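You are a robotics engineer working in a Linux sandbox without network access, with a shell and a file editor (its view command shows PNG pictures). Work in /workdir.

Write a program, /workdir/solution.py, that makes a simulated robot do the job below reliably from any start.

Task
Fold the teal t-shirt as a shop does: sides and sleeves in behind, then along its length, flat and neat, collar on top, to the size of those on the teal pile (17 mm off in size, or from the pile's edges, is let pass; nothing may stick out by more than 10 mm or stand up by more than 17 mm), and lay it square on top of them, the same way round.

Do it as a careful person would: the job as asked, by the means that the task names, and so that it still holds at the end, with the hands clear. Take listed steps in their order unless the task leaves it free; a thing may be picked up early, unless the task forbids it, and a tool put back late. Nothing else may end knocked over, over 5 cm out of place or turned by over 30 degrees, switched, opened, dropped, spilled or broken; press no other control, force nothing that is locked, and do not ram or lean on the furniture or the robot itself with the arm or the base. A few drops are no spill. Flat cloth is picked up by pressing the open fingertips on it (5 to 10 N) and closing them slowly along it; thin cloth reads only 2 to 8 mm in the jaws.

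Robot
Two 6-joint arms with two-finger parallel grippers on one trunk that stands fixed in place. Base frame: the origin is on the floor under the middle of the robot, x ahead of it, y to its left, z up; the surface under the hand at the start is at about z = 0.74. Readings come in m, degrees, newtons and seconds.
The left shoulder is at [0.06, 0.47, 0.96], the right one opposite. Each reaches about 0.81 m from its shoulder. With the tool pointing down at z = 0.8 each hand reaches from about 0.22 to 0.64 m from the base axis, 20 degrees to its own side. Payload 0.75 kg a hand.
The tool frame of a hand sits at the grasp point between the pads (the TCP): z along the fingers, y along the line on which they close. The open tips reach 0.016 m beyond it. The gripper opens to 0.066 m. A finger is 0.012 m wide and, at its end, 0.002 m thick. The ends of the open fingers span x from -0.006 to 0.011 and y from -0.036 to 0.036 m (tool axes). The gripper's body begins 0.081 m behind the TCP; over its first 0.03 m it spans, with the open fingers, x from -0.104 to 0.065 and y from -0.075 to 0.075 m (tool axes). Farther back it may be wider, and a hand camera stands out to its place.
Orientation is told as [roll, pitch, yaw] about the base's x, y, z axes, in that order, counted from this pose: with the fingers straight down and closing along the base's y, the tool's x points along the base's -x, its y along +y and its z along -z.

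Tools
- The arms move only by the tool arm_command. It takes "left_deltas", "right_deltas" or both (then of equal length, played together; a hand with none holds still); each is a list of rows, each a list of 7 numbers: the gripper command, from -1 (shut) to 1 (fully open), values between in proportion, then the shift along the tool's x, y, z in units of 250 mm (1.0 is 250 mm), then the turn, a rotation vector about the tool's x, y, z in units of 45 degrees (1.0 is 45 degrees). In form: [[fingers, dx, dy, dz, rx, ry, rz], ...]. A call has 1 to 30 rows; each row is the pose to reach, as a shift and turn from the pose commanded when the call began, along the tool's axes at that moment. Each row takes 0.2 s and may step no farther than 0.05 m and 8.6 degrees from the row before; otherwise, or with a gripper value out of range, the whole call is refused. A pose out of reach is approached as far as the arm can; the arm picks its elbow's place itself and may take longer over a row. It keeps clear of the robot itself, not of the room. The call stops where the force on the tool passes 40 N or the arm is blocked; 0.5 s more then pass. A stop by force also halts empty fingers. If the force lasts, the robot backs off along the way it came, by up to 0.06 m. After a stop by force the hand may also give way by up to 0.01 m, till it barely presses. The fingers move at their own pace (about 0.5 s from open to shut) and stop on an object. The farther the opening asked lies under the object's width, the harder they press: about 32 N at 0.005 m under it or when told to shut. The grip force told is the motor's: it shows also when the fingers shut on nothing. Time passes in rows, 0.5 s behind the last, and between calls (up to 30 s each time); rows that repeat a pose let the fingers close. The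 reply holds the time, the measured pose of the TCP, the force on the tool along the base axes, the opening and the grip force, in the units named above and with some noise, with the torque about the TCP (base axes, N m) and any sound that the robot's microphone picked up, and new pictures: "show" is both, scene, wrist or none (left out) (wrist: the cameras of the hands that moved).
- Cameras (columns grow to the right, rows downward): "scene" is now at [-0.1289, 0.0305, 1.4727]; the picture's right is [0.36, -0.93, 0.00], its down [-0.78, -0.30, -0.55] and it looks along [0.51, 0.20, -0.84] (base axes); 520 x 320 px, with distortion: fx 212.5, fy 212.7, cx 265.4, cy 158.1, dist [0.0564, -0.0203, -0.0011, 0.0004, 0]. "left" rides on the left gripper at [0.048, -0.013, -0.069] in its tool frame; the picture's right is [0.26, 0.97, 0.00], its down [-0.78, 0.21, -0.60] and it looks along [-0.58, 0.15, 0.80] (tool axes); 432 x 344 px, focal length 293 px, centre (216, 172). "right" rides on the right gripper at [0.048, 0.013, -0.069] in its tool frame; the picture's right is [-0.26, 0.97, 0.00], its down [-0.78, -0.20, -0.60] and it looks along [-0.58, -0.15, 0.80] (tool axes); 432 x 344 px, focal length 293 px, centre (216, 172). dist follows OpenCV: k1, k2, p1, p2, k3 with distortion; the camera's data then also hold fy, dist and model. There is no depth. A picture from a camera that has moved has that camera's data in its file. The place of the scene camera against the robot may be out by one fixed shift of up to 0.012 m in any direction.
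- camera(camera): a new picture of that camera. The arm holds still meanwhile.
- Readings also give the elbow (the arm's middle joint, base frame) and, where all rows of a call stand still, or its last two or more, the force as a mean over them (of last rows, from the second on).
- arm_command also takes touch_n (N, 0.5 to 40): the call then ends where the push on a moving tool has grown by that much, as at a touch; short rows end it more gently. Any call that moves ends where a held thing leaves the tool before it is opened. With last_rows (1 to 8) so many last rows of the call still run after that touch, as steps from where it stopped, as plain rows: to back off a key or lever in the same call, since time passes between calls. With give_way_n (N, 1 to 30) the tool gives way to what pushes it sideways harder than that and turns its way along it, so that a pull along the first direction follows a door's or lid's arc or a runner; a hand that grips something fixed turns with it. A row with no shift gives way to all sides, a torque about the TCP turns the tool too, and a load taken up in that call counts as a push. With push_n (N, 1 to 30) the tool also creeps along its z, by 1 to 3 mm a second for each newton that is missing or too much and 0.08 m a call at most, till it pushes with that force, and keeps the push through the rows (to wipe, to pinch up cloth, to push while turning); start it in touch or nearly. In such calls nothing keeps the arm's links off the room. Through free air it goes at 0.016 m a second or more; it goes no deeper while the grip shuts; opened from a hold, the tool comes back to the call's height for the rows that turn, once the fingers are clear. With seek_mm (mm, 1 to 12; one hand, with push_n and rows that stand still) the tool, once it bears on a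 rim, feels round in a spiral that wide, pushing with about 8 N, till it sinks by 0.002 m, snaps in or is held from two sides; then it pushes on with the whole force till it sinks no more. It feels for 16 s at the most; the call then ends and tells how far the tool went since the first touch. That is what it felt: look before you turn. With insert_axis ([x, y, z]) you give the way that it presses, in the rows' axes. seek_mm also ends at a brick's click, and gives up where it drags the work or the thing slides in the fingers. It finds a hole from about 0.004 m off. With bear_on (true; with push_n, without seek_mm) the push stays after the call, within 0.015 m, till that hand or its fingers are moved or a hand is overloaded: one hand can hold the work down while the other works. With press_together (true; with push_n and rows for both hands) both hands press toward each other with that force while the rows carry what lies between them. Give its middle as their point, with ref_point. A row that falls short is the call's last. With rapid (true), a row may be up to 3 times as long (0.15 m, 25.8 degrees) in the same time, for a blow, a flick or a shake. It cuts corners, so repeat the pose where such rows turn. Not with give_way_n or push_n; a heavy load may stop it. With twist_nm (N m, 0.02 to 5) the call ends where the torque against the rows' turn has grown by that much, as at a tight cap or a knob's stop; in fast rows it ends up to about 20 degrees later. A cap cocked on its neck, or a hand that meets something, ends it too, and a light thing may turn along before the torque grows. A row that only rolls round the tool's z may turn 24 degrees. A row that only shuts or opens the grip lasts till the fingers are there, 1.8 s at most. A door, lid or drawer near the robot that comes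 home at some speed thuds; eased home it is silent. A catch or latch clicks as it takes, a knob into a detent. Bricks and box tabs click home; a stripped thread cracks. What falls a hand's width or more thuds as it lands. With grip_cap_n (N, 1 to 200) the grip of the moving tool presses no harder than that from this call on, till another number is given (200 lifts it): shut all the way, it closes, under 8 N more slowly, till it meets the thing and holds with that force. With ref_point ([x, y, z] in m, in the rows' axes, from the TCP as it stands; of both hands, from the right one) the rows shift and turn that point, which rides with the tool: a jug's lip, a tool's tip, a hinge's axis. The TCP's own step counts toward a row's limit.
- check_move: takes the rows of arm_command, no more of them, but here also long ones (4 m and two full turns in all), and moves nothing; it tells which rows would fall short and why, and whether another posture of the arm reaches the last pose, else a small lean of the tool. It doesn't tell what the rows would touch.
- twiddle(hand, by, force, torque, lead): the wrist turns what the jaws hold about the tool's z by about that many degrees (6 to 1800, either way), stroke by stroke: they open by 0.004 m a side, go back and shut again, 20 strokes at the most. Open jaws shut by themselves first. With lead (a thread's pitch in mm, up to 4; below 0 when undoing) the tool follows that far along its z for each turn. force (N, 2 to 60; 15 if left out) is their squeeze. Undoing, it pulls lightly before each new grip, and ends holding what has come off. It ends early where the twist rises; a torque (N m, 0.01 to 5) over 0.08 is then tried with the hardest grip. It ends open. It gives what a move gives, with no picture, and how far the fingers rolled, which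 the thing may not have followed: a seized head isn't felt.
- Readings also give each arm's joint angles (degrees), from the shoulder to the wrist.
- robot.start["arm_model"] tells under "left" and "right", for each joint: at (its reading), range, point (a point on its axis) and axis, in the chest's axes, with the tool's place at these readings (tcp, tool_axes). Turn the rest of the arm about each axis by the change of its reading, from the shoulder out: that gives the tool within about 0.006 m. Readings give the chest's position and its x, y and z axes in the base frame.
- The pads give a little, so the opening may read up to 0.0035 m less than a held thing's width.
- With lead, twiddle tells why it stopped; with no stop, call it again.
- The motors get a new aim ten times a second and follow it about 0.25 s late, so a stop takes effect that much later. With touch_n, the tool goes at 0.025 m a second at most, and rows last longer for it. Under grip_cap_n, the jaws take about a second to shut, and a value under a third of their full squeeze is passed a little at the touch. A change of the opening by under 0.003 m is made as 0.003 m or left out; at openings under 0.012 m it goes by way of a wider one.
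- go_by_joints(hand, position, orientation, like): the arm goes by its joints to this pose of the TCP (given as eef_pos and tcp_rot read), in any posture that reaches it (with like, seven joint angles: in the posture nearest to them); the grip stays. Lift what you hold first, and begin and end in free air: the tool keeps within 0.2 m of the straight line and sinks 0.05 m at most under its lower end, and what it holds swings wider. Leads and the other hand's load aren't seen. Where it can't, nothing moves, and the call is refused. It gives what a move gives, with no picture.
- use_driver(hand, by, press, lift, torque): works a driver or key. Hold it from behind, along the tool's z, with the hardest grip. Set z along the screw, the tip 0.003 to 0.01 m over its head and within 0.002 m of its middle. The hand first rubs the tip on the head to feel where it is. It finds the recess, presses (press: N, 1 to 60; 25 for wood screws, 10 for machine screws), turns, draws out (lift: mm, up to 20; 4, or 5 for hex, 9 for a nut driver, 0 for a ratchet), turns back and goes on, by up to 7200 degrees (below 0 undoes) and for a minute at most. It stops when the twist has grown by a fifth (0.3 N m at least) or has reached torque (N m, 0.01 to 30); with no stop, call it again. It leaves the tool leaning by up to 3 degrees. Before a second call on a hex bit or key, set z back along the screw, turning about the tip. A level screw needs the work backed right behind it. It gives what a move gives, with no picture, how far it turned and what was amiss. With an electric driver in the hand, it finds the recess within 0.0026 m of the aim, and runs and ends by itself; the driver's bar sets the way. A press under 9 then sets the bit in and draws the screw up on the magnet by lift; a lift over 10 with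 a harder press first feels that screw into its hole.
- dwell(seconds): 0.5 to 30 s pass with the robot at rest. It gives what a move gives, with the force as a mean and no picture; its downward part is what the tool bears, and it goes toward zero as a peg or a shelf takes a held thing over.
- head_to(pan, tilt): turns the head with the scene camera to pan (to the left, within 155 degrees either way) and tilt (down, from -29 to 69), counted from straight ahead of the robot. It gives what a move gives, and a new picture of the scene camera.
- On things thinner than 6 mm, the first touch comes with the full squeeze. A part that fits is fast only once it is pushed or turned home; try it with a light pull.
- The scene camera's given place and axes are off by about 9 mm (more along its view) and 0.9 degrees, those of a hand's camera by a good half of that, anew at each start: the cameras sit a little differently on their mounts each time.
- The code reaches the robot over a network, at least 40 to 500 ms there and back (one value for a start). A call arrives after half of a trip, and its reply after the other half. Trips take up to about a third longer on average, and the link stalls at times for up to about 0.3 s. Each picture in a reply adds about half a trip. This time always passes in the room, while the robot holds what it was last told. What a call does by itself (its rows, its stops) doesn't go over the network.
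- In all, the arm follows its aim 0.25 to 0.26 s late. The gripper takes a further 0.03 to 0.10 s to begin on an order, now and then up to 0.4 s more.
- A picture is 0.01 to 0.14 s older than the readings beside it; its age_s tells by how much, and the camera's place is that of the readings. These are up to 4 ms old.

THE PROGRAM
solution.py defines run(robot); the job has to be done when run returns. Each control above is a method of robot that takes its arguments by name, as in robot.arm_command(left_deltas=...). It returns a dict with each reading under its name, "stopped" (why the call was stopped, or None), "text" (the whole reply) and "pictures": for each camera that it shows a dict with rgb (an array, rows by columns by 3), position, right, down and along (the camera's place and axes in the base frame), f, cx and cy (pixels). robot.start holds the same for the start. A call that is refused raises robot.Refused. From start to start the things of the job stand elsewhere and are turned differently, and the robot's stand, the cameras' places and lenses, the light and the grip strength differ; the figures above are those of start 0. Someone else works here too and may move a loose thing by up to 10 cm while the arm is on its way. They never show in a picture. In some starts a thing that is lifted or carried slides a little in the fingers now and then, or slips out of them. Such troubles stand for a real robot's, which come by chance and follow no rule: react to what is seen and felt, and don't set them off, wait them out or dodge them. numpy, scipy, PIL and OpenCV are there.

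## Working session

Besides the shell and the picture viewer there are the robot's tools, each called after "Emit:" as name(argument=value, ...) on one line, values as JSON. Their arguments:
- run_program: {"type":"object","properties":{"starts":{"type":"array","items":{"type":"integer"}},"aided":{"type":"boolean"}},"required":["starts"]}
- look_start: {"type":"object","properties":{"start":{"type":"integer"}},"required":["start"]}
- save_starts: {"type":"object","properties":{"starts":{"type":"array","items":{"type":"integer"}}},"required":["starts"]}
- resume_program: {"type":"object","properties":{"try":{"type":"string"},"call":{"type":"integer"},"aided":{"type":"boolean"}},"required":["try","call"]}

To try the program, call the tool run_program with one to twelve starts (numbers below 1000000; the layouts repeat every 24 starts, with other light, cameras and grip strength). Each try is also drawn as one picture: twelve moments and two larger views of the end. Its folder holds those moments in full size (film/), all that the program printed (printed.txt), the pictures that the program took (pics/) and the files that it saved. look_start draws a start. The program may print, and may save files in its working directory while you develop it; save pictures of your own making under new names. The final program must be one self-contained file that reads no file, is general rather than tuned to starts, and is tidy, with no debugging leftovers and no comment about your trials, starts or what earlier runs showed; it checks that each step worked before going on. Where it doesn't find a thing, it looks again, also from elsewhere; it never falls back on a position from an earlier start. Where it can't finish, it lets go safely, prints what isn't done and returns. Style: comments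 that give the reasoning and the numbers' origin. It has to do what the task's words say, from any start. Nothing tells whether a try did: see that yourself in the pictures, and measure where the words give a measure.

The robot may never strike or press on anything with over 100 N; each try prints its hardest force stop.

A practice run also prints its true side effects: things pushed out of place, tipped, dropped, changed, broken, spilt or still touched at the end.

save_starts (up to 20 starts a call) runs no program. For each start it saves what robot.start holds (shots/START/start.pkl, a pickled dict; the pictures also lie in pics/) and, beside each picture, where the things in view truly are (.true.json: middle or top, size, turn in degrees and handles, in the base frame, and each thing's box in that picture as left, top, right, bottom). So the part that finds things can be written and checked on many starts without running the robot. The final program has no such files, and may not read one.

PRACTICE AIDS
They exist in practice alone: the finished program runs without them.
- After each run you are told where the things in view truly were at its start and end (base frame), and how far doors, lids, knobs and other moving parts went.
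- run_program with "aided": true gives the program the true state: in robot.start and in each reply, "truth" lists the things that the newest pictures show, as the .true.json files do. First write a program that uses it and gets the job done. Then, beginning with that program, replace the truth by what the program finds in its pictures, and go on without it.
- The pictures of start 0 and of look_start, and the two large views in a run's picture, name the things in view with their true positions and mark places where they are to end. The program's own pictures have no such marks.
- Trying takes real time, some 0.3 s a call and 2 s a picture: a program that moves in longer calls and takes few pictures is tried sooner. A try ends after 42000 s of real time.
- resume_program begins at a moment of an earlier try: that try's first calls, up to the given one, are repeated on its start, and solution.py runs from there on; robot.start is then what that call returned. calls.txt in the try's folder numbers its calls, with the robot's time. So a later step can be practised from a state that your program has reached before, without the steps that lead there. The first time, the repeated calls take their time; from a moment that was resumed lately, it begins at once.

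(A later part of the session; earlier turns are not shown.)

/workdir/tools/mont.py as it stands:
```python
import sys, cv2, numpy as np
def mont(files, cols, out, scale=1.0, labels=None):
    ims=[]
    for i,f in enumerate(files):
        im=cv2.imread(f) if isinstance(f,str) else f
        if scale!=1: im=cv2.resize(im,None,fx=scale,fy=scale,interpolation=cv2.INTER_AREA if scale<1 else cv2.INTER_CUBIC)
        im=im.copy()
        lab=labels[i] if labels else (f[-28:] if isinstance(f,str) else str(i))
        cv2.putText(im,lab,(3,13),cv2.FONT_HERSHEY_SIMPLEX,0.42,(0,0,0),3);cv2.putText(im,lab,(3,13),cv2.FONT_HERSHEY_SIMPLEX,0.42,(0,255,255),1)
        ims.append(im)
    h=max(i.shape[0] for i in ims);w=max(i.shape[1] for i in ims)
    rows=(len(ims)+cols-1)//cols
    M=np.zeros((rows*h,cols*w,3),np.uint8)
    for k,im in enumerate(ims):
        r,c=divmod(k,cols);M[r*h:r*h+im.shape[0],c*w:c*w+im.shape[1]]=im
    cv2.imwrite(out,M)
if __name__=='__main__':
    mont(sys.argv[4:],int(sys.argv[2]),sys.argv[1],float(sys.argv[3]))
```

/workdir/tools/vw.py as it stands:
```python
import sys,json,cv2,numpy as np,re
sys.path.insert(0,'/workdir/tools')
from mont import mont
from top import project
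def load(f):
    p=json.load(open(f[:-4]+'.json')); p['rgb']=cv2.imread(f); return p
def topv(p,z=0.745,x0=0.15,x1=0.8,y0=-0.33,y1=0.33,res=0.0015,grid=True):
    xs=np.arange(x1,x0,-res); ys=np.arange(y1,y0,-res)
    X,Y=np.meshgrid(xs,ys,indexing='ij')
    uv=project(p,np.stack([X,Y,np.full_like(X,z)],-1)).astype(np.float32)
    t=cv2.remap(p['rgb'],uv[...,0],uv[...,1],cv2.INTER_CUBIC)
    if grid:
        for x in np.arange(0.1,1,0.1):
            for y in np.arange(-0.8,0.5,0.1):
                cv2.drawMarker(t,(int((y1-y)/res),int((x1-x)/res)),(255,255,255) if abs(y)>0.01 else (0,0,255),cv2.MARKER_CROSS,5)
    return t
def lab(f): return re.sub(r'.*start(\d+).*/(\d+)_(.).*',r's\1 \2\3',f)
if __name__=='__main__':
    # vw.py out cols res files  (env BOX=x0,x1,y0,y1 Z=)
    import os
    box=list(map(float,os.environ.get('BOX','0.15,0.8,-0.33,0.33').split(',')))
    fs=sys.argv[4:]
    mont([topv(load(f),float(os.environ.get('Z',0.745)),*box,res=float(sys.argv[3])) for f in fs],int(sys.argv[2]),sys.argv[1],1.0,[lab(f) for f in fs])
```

```bash
cd /workdir; grep -E "OWN|RIM|TROUBLE" runs/067_start149/log.txt | cut -c1-220; grep -A1 -E "^\[[0-9]+\] job.flip" runs/067_start149/log.txt | grep -v "^--" | cut -c1-170; python3 tools/pics.py /tmp/b.png 4 1 067 'r:flip :1,r:flip!:0,r:flip.carry:0,r:flip.carry:1,s:flip.carry:1,s:flip.carry:2,r:flip.carry:3,r:look_down:0'
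```

```text
RIM {'right': np.float64(0.018989531263722208)}
OWN lifted fhem [-12  42  30] nhem [-10 -20  35] ncuff [63 69  5] fcuff [ 65 -58  17] neck [0.396, 0.017, 0.78] top 54 [[-17, 85], [-25, -69], [171, -77], [181, 77]]
OWN hang fhem [ 21  39 184] nhem [-11  16 204] ncuff [ 46  16 121] fcuff [-46  13 115] neck [0.459, 0.024, 0.955] top 226 [[68, 41], [-33, 58], [-66, -37], [93, -41]]
OWN down fhem [  7 -55  18] nhem [ 6 21 23] ncuff [ 87 -56  35] fcuff [92 60 10] neck [0.497, -0.154, 0.762] top 65 [[177, -81], [187, 81], [-3, 70], [6, -104]]
OWN laid fhem [  6 -54  13] nhem [-1 26 10] ncuff [ 90 -55  35] fcuff [94 61 10] neck [0.498, -0.152, 0.75] top 63 [[178, -82], [189, 82], [-8, 70], [7, -104]]
[1] job.flip right t=162.3 real=3  
     right tip [0.3786, -0.0065, 0.8178] [-17.2, 0.9, 92.2] err [11, -29, 3] F [1.2, 1.3, 0.5] gap 0.0657  
[2] job.flip right t=163.4 real=3  
     right tip [0.3873, 0.0244, 0.7662] [-14.8, 1.4, 91.8] err [9, -34, -2] F [-1.5, -4.1, 0.7] gap 0.0657  
[3] job.flip right t=164.2 real=7  
     right tip [0.3901, 0.0302, 0.7566] [-14.8, 1.3, 91.7] err [10, -33, -1] F [-1.5, -4.7, 0.8] gap 0.0657 !!slack -0.002 
[4] job.flip! right t=172.2 real=77  
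     right tip [0.3948, 0.0391, 0.7433] [-33.0, 0.8, 92.9] err [15, -24, -9] F [-3.6, -3.4, 7.6] gap 0.0034 !!slack -0.002 
[5] job.flip.carry right t=173.3 real=88  
     right tip [0.3959, 0.0205, 0.7811] [-16.6, 2.1, 89.2] err [1, -12, -29] F [-0.4, 0.0, -1.3] gap 0.0034  
[6] job.flip.carry right t=175.3 real=103  
     right tip [0.4596, 0.0266, 0.9587] [-14.1, -18.2, 91.3] err [5, -6, -31] F [0.1, -0.1, -2.0] gap 0.0034  
[7] job.flip.carry right t=179.2 real=132  
     right tip [0.4388, -0.1557, 0.8143] [13.1, 0.4, 89.0] err [-1, -6, -11] F [-2.3, -2.3, -0.8] gap 0.0034  
[8] job.flip.carry right t=180.6 real=144  
     right tip [0.4975, -0.1494, 0.7636] [16.3, -2.9, 89.3] err [-4, -5, -12] F [-4.5, -2.6, 0.7] gap 0.0034  
[9] job.flip.stand_back right t=184.7 real=156  
     right tip [0.3014, -0.4556, 1.1097] [1.0, -24.3, 19.1] err [1, -6, -10] F [1.2, 1.1, 0.7] gap 0.0659  
```

View /tmp/b.png

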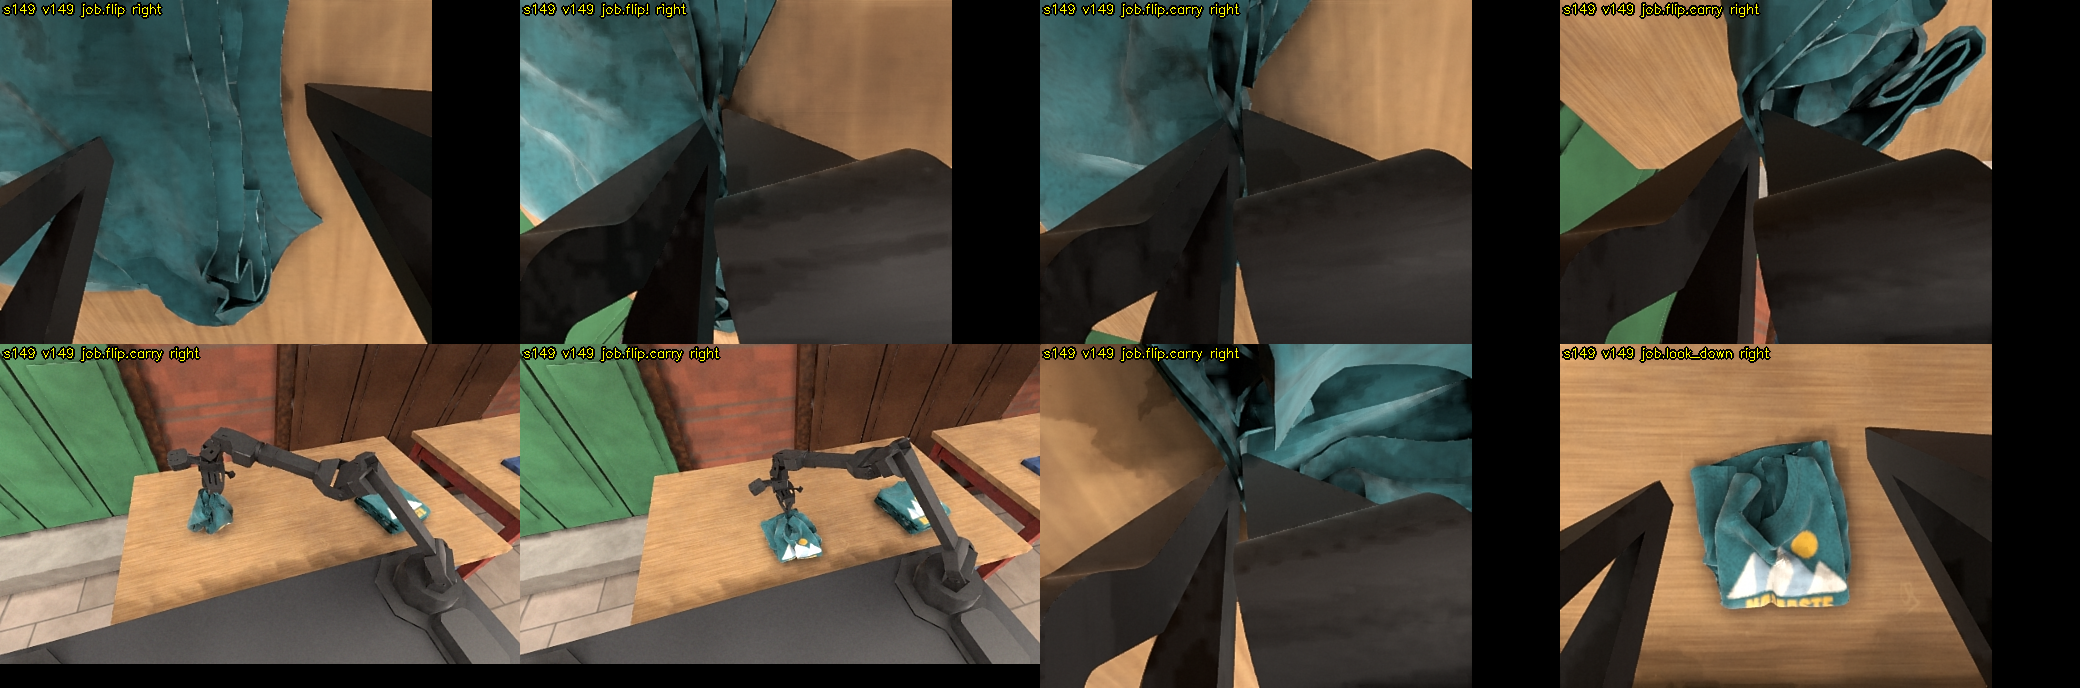

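```bash
cd /workdir && CROP=60,60,340,300 python3 tools/pics.py /tmp/b.png 3 2.2 066 'r:look_down:0,r:look_down:1,r:flip :1,r:flip!:0,r:flip.carry:1,r:flip.carry:3'
```

```text
(no output)
```

View /tmp/b.png

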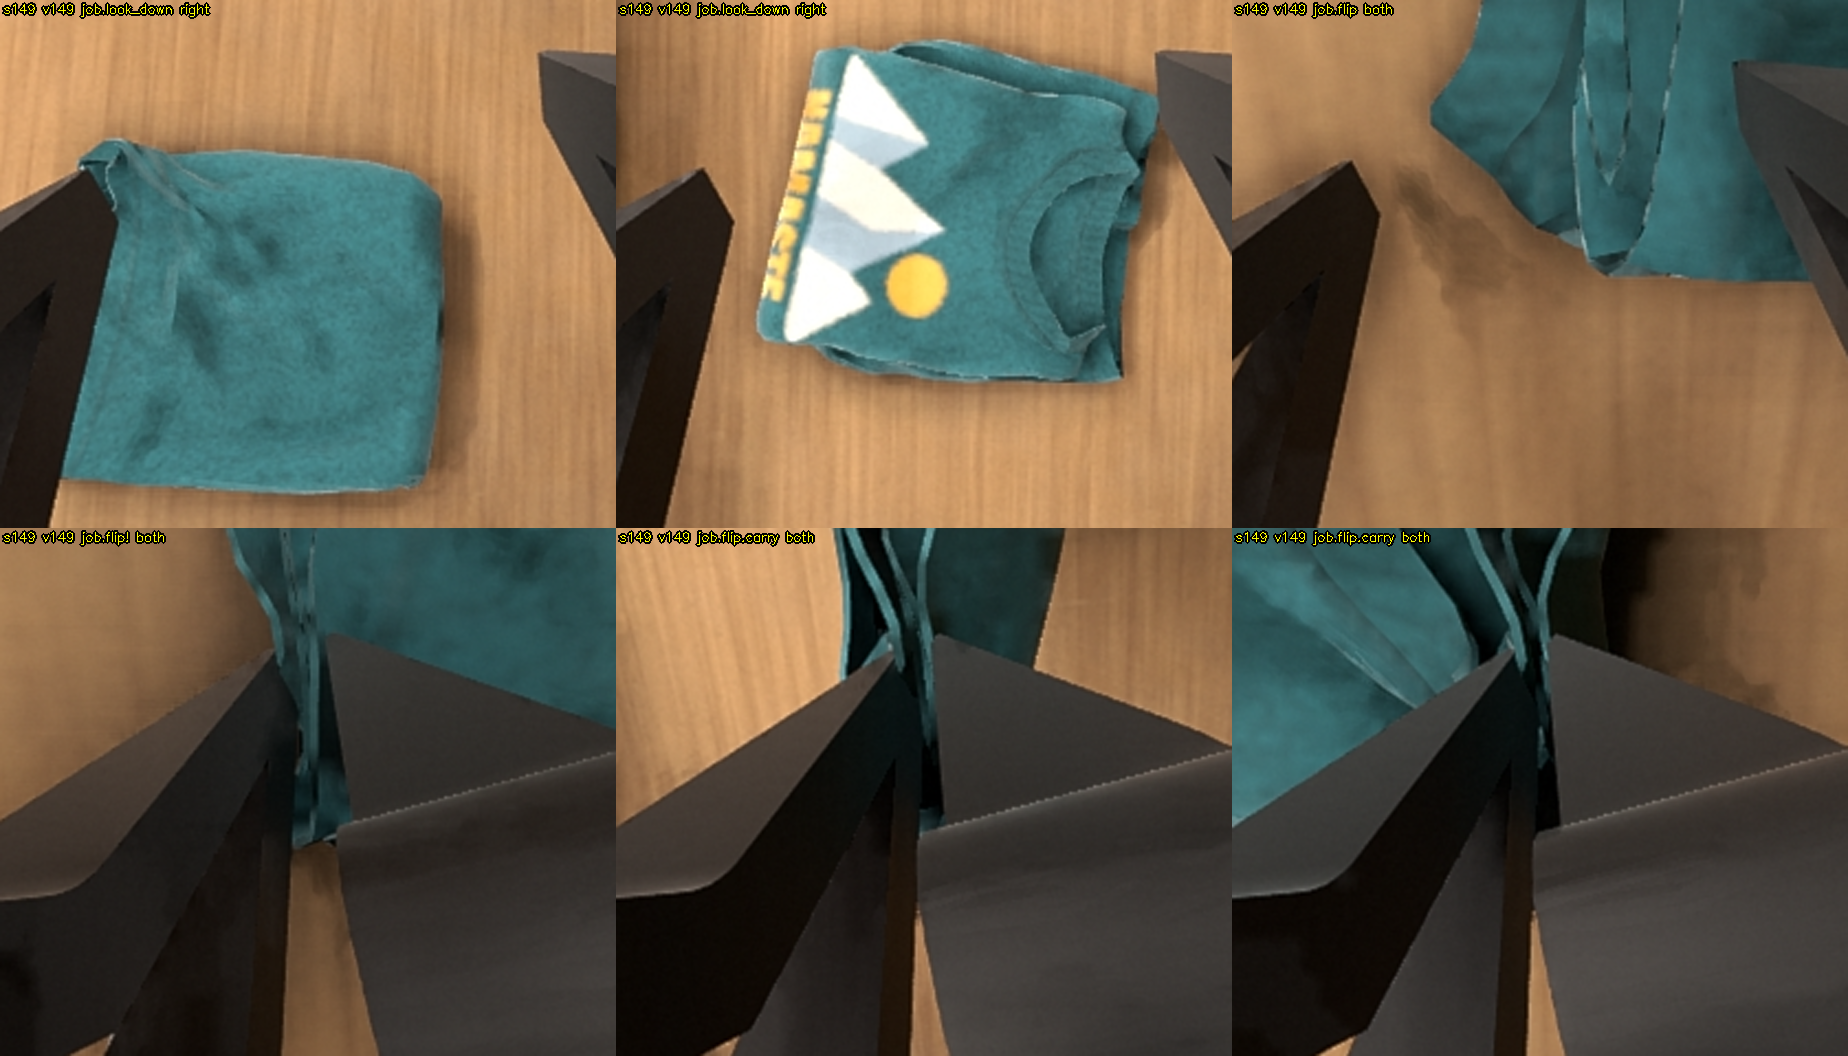

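```bash
cd /workdir && ls && wc -l src/*.py && cat build.sh && cat src/a_base.py
```

```text
__pycache__
build.sh
exp
log.txt
pics
runs
shots
solution.py
src
src_old44
src_old62
src_old64
src_old65
start0
tools
v
  200 src/a_base.py
  163 src/b_vision.py
  658 src/c_job.py
   79 src/z_dev.py
 1100 total
#!/bin/bash
cd /workdir; cat src/a_base.py src/b_vision.py src/c_job.py src/z_dev.py exp/$1.py > solution.py; python3 -m py_compile solution.py && python3 -m pyflakes solution.py 2>/dev/null | grep -v "unused\|multiple" ; rm -f /tmp/variant_$1_*
"""Folds the teal t-shirt and lays it on the teal pile."""
import math
import re
from collections import namedtuple

import cv2
import numpy as np
from scipy.optimize import least_squares
from scipy.spatial.transform import Rotation
from scipy.stats import siegelslopes

HANDS = ('left', 'right')
SIDE = {'left': 1, 'right': -1}
SHOULDER = {hand: np.array([0.06, 0.47 * SIDE[hand], 0.96]) for hand in HANDS}
TABLE = 0.74
TIP = 0.016          # the fingertips reach this far beyond the TCP
OPEN = 0.066
UP = np.array([0.0, 0.0, 1.0])

# Where a hand is to be: its fingertips, its tool axes and its opening (None keeps it).
Pose = namedtuple('Pose', 'tip axes gap', defaults=[None])


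class Trouble(Exception):
    """A step did not work."""


# ---------------------------------------------------------------- geometry

def unit(v):
    return v / np.linalg.norm(v)


def heading(v):
    return math.degrees(math.atan2(v[1], v[0]))


def direction(degrees):
    return np.array([math.cos(math.radians(degrees)), math.sin(math.radians(degrees))])


def left_of(v):
    return np.array([-v[1], v[0]])


def wrap(degrees):
    return (degrees + 180) % 360 - 180


def over(xy, height):
    """The point at this height over the table."""
    return np.array([xy[0], xy[1], TABLE + height])


def tool_axes(roll_pitch_yaw):
    return Rotation.from_euler('xyz', roll_pitch_yaw, degrees=True).as_matrix() @ np.diag([-1.0, 1.0, -1.0])


def leaned(axes, toward, degrees):
    """The same tool with its wrist leaning toward a level direction."""
    return Rotation.from_rotvec(np.append(left_of(toward), 0) * math.radians(degrees)).as_matrix() @ axes


def pitched(yaw, degrees=0.0):
    """Fingers pointing down and this far ahead; the two fingertips stay level."""
    return leaned(tool_axes([0, 0, yaw]), -direction(yaw), degrees)


def bearing(hand, point):
    return heading(np.asarray(point)[:2] - SHOULDER[hand][:2])


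def posture(hand, tip, axes):
    """The span from shoulder to wrist (m), the shoulder's dip, the wrist's bend and the last joint's twist.

    From the arm model: the wrist lies 0.2 m behind the TCP, the upper arm is 0.306 m long and
    cranked by 11.3 degrees, and the forearm is 0.3 m long.
    """
    wrist = tip - (0.2 + TIP) * axes[:, 2] - SHOULDER[hand]
    span = np.linalg.norm(wrist)
    dip = math.acos(wrist[2] / span) - math.acos(min(1.0, (0.3058 ** 2 + span ** 2 - 0.3 ** 2) / (2 * 0.3058 * span)))
    forearm = unit(wrist - 0.3058 * np.append(math.sin(dip) * unit(wrist[:2]), math.cos(dip)))
    hinge = np.cross(forearm, axes[:, 2])
    return (span, math.degrees(dip) - 11.3, math.degrees(math.acos(np.clip(forearm @ axes[:, 2], -1, 1))),
            math.degrees(math.atan2(hinge @ axes[:, 0], hinge @ axes[:, 1])))


def twist(hand, pose):
    return posture(hand, pose.tip, pose.axes)[3]


def slack(hand, tip, axes):
    """How far a pose is inside the arm's reach (m; a degree at a joint counts as a millimetre).

    The shoulder dips by 70 degrees and the wrist bends by 126; 3 degrees of each are kept in hand.
    """
    span, dip, bend, _ = posture(hand, tip, axes)
    return min(0.6 - span, 0.001 * (67 - dip), 0.001 * (123 - bend))


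def reaching(hand, tip, axes, least=0.0, gap=None):
    """The pose with the least lean toward the hand's shoulder that is within reach."""
    tip = np.asarray(tip, float)
    back = -direction(bearing(hand, tip))
    # Of the poses that reach, max takes the first.
    return max((Pose(tip, leaned(axes, back, lean), gap) for lean in np.arange(least, 80, 2.0)),
               key=lambda pose: min(slack(hand, tip, pose.axes), 0.004))


def level(hand, tip, yaw, least=0.0):
    """Tool axes that reach with the least pitch, so that both fingertips touch down together."""
    sign = 1 if abs(wrap(bearing(hand, tip) - yaw)) <= 90 else -1
    # Pressing aims some 15 mm beyond the table; of the pitches that reach there, max takes the first.
    return max((pitched(yaw, sign * pitch) for pitch in np.arange(least, 52, 2.0)),
               key=lambda axes: min(slack(hand, tip + 0.015 * axes[:, 2], axes), 0.002))


# ---------------------------------------------------------------- motion

class Arms:
    """Moves the hands along lines between poses and keeps the newest readings."""

    def __init__(self, robot):
        self.robot = robot
        self.reading = robot.start
        self.aim = {hand: self.pose(hand)._replace(gap=OPEN) for hand in HANDS}

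    def pose(self, hand):
        axes = tool_axes(self.reading[hand + '_tcp_rot'])
        return Pose(np.array(self.reading[hand + '_eef_pos']) + TIP * axes[:, 2], axes)

    def tip(self, hand):
        return self.pose(hand).tip

    def holds(self, hand):
        """Shut on nothing the jaws read 0; cloth reads from 1 mm, a big wad still under 20 mm."""
        return 0.0008 < self.reading[hand + '_finger_gap'] < 0.02

    def move(self, *stations, step=0.048, turn=8.4, **options):
        """Goes through the stations, each {hand: Pose}, by at most step (m) and turn (degrees) a row."""
        hands = list(stations[0])
        rows = {hand: [self.aim[hand]] for hand in hands}
        for station in stations:
            legs = {hand: self._leg(hand, rows[hand][-1], station[hand]) for hand in hands}
            count = max(1, *(math.ceil(max(length / step, angle / turn)) for length, angle, _ in legs.values()))
            for hand in hands:
                rows[hand] += [legs[hand][2](i / count) for i in range(1, count + 1)]
        show = options.pop('show', 'none')
        total = len(rows[hands[0]]) - 1
        # A call takes 30 rows; the fast turns of free moves are kept under half a turn a call.
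        most = 30 if 'push_n' in options else 21
        for first in range(0, total, most):
            last = min(first + most, total)
            deltas = {hand + '_deltas': [self._row(rows[hand][first], pose) for pose in rows[hand][first + 1:last + 1]]
                      for hand in hands}
            self.reading = self.robot.arm_command(**deltas, **options, show=show if last == total else 'none')
            # Falling short by no more than the arms sag anyway does no harm.
            cut_short = self.reading['stopped'] or any(float(m) > 0.02 for m in re.findall(r'short by ([\d.]+) m', self.reading['text']))
            for hand in hands:
                self.aim[hand] = rows[hand][last]
                if cut_short or 'push_n' in options:
                    # Such a call ends elsewhere than its rows say, and the next one counts from there.
                    self.aim[hand] = self.pose(hand)._replace(gap=self.aim[hand].gap)
            if cut_short:
                return False
        return True

    def free(self, hand, pose):
        """Gets a hand that was stopped back to a pose in free air: up and open first, then by its joints."""
        stuck = self.pose(hand)
        self.move({hand: Pose(stuck.tip - 0.03 * stuck.axes[:, 2] + 0.08 * UP, stuck.axes, OPEN)})
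        angles = Rotation.from_matrix(pose.axes @ np.diag([-1.0, 1.0, -1.0])).as_euler('xyz', degrees=True)
        self.reading = self.robot.go_by_joints(hand=hand, position=(pose.tip - TIP * pose.axes[:, 2]).tolist(),
                                               orientation=angles.tolist(), like=[0, 0, 0, 90, 0, 60, 0])
        self.aim[hand] = pose
        if self.reading['stopped']:
            raise Trouble('a hand is stuck')

    @staticmethod
    def _leg(hand, start, end):
        """Length, turn and course of the straight way of the TCP between two poses."""
        begin = start.tip - TIP * start.axes[:, 2]
        shift = end.tip - TIP * end.axes[:, 2] - begin
        spin = Rotation.from_matrix(start.axes.T @ end.axes).as_rotvec()
        turn = twist(hand, start) - twist(hand, end) + bearing(hand, end.tip) - bearing(hand, start.tip)
        if abs(turn) > 120 and turn * (start.axes @ spin)[2] < 0:
            spin *= 1 - 2 * math.pi / np.linalg.norm(spin)      # the short way round would pass the joint's end
        opening = 0.0 if end.gap is None else end.gap - start.gap

        def at(share):
            axes = start.axes @ Rotation.from_rotvec(spin * share).as_matrix()
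            return Pose(begin + shift * share + TIP * axes[:, 2], axes, start.gap + opening * share)
        return np.linalg.norm(shift), math.degrees(np.linalg.norm(spin)), at

    @staticmethod
    def _row(origin, pose):
        shift = origin.axes.T @ (pose.tip - origin.tip - TIP * (pose.axes - origin.axes)[:, 2])
        spin = Rotation.from_matrix(origin.axes.T @ pose.axes).as_rotvec(degrees=True)
        return [float(v) for v in (np.clip(2 * pose.gap / OPEN - 1, -1, 1), *(shift / 0.25), *(spin / 45))]
```

```bash
cd /workdir && cat src/b_vision.py
```

```text
# ---------------------------------------------------------------- pictures

class View:
    """A picture with its camera, corrected by a turn and a shift in the camera's own axes."""

    def __init__(self, picture, correction=np.zeros(6)):
        self.picture = picture
        self.rgb = np.asarray(picture['rgb'], np.float32)
        axes = np.column_stack([picture['right'], picture['down'], picture['along']])
        self.eye = np.array(picture['position']) + axes @ correction[3:]
        self.axes = axes @ Rotation.from_rotvec(correction[:3]).as_matrix()

    def pixels(self, points):
        p = self.picture
        local = (points - self.eye) @ self.axes
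        depth = np.maximum(local[..., 2], 1e-3)
        x, y = np.clip(local[..., 0] / depth, -2, 2), np.clip(local[..., 1] / depth, -2, 2)
        k1, k2, p1, p2, k3 = p.get('dist', (0, 0, 0, 0, 0))
        r2 = x * x + y * y
        radial = np.maximum(1 + r2 * (k1 + r2 * (k2 + r2 * k3)), 0.8)
        u = x * radial + 2 * p1 * x * y + p2 * (r2 + 2 * x * x)
        v = y * radial + 2 * p2 * x * y + p1 * (r2 + 2 * y * y)
        return np.stack([u * p['f'] + p['cx'], v * p.get('fy', p['f']) + p['cy']], -1)

    def colours(self, grid, height):
        """The picture laid out on a grid of (x, y) places at this height; black where it ends."""
        points = np.concatenate([grid, np.full(grid.shape[:2] + (1,), TABLE + height)], -1)
        at = self.pixels(points).astype(np.float32)
        return cv2.remap(self.rgb, at[..., 0], at[..., 1], cv2.INTER_LINEAR)

    def patches(self, grid, height, without=None):
        """The outlines of the teal patches on a grid, as (x, y) points, largest first.

        What the solid with the corners `without` covers in the picture is left out.
        """
        cell = grid[1, 0, 0] - grid[0, 0, 0]
        teal = tealness(self.colours(grid, height))
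        if without is not None:
            rays = without - self.eye
            cover = self.eye[:2] + rays[:, :2] * ((TABLE + height - self.eye[2]) / rays[:, 2:])
            cells = np.round((cover - grid[0, 0]) / cell).astype(np.int32)[:, ::-1]
            cv2.fillConvexPoly(teal, cv2.convexHull(np.ascontiguousarray(cells)), -1.0)
        sure = cv2.morphologyEx((teal > 0.07).astype(np.uint8), cv2.MORPH_OPEN, np.ones((3, 3)))
        # The edge lies half way from wood to cloth; the grey robot does too, so only next to sure cloth.
        mask = (cv2.dilate(sure, np.ones((5, 5))) > 0) & (teal > -0.03)
        contours, _ = cv2.findContours(mask.astype(np.uint8), cv2.RETR_EXTERNAL, cv2.CHAIN_APPROX_NONE)
        contours = sorted(contours, key=cv2.contourArea, reverse=True)
        return [grid[c[:, 0, 1], c[:, 0, 0]] for c in contours if cv2.contourArea(c) * cell ** 2 > 1e-4]


def grid_round(centre, reach, cell):
    """Places (x, y) in rows and columns, out to reach on each side of centre."""
    xs, ys = (np.arange(c - r, c + r, cell) for c, r in zip(centre, np.broadcast_to(reach, 2)))
    return np.stack(np.meshgrid(xs, ys, indexing='ij'), -1)


def tealness(rgb):
    """About +0.2 on the cloth, -0.25 on wood and 0 on the robot, in light and in shadow."""
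    return (np.minimum(rgb[..., 1], rgb[..., 2]) - rgb[..., 0]) / (rgb.sum(-1) + 10)


def area(outline):
    return cv2.contourArea(cv2.convexHull(outline.astype(np.float32)))


def farthest(points, way, band=0.002):
    """The middle of the points that lie farthest along a direction."""
    along = points @ way
    return points[along >= along.max() - band].mean(0)


def edge(outline, outward, middle, reach):
    """A point on the outline's straight edge and its normal, from the stretch within reach of middle."""
    along = left_of(outward)
    places = (outline - middle) @ along
    rim = [farthest(outline[near], outward, 0.001) for near in
           (np.abs(places - place) < 0.003 for place in np.arange(-reach, reach, 0.005)) if near.any()]
    if len(rim) < 8:
        raise Trouble('an edge of the shirt is not in view')
    x, y = ((np.array(rim) - middle) @ np.column_stack([along, outward])).T
    slope, offset = siegelslopes(y, x)          # by medians first, so a hand before the edge does no harm
    close = np.abs(y - offset - slope * x) <= max(0.005, np.median(np.abs(y - offset - slope * x)))
    slope, offset = np.polyfit(x[close], y[close], 1)
    return middle + offset * outward, unit(outward - slope * along)


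def printed_area(view, outline, height):
    """How much of what lies well within an outline is not teal (m2)."""
    grid = grid_round((outline.min(0) + outline.max(0)) / 2, np.ptp(outline, axis=0) / 2 + 0.01, 0.002)
    inside = np.zeros(grid.shape[:2], np.uint8)
    cv2.fillPoly(inside, [np.ascontiguousarray(np.round((outline - grid[0, 0]) / 0.002).astype(np.int32)[:, ::-1])], 1)
    return np.sum((cv2.erode(inside, np.ones((15, 15))) > 0) & (tealness(view.colours(grid, height)) < 0.04)) * 0.002 ** 2


def white_hills(view, outline, height):
    """The places (4 mm2 each) of each print of white hills, 55 cm2 in size, that lies within an outline."""
    grid = grid_round((outline.min(0) + outline.max(0)) / 2, np.ptp(outline, axis=0) / 2 + 0.05, 0.002)
    inside = np.zeros(grid.shape[:2], np.uint8)
    cells = np.round((outline - grid[0, 0]) / 0.002).astype(np.int32)[:, ::-1]
    cv2.fillConvexPoly(inside, cv2.convexHull(np.ascontiguousarray(cells)), 1)
    rgb = view.colours(grid, height)
    # In blue light the white is twice as bright as the cloth, the wood and the print's yellow.
    cloth, white = np.percentile(rgb[inside > 0, 2], (50, 97))
    _, labels = cv2.connectedComponents((rgb[..., 2] > (cloth + white) / 2).astype(np.uint8))
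    sizes = np.bincount(labels[inside > 0])
    found = [grid[(labels == label) & (tealness(rgb) < 0.09)] for label in np.flatnonzero(sizes > 600) if label]
    return [hills for hills in found if 800 < len(hills) < 2000]


def visible_tip(pose):
    """The last 5 mm of the fingers are too thin for the scene camera; their middle lies at tool x = 2.5 mm."""
    return pose.tip + pose.axes @ np.array([0.0025, 0.0, -0.005])


def fingertip_pixel(view, empty, pose):
    """Where the shut fingers end in a scene picture, or None; empty is that picture without the hands."""
    expected, behind = view.pixels(np.array([visible_tip(pose), pose.tip - 0.03 * pose.axes[:, 2]]))
    pointing = unit(expected - behind)
    offsets = np.stack(np.meshgrid(*[np.arange(-16, 16, 0.2)] * 2), -1)
    at = (expected + offsets).astype(np.float32)
    now, before = (cv2.remap(v.rgb, at[..., 0], at[..., 1], cv2.INTER_LINEAR) for v in (view, empty))
    if np.mean(tealness(before) < -0.05) < 0.9:
        return None
    ratio = now[..., 0] / (before[..., 0] + 1)
    # Half way from the wood's brightness to the black fingers'.
    dark = ratio < (np.percentile(ratio, 75) + np.percentile(ratio, 3)) / 2
    count, labels, stats, _ = cv2.connectedComponentsWithStats(dark.astype(np.uint8))
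    if count < 2 or np.percentile(ratio, 3) > 0.55:
        return None
    end = farthest(offsets[labels == 1 + np.argmax(stats[1:, cv2.CC_STAT_AREA])], pointing, 0.8)
    return expected + end if np.abs(end).max() < 13 else None


def scene_correction(picture, tips, pixels):
    """The camera's turn and shift that bring the fingertips to their pixels.

    The residuals are weighed by what is stated of them: the arms read to about a pixel, and the
    camera is off by about 0.9 degrees and, with its fixed shift, by about 12 mm.
    """
    spread = np.array([math.radians(0.7)] * 3 + [0.009] * 3)

    def residuals(scaled):
        return np.append(View(picture, scaled * spread).pixels(tips) - pixels, scaled)
    return least_squares(residuals, np.zeros(6), loss='soft_l1', f_scale=2.0).x * spread


def wrist_correction(pictures, pose):
    """The hand camera's shift across its view that puts the shut fingertips at their peak in its pictures."""
    # The fingers ride with the camera, so they alone are dark in every picture.
    bright = cv2.GaussianBlur(np.max([np.asarray(p['rgb'], np.float32).max(-1) for p in pictures], 0), (0, 0), 1.0)
    view = View(pictures[-1])
    peak = pose.tip + 0.0085 * pose.axes[:, 0]      # the corner of the fingers' end that faces the camera
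    expected = view.pixels(peak)
    u, v = np.round(expected).astype(int)
    window = bright[v - 60:v + 70, u - 70:u + 70].astype(np.uint8)
    dark = cv2.threshold(window, 0, 1, cv2.THRESH_BINARY_INV | cv2.THRESH_OTSU)[1]
    _, labels, stats, _ = cv2.connectedComponentsWithStats(dark)
    rows, columns = np.nonzero(labels == 1 + np.argmax(stats[1:, cv2.CC_STAT_AREA]))
    found = farthest(np.column_stack([columns + u - 70, rows + v - 60]), np.array([0, -1]), 2)
    depth = (peak - view.eye) @ view.axes[:, 2]
    return np.array([0, 0, 0, *((expected - found) * depth / view.picture['f']), 0])
```

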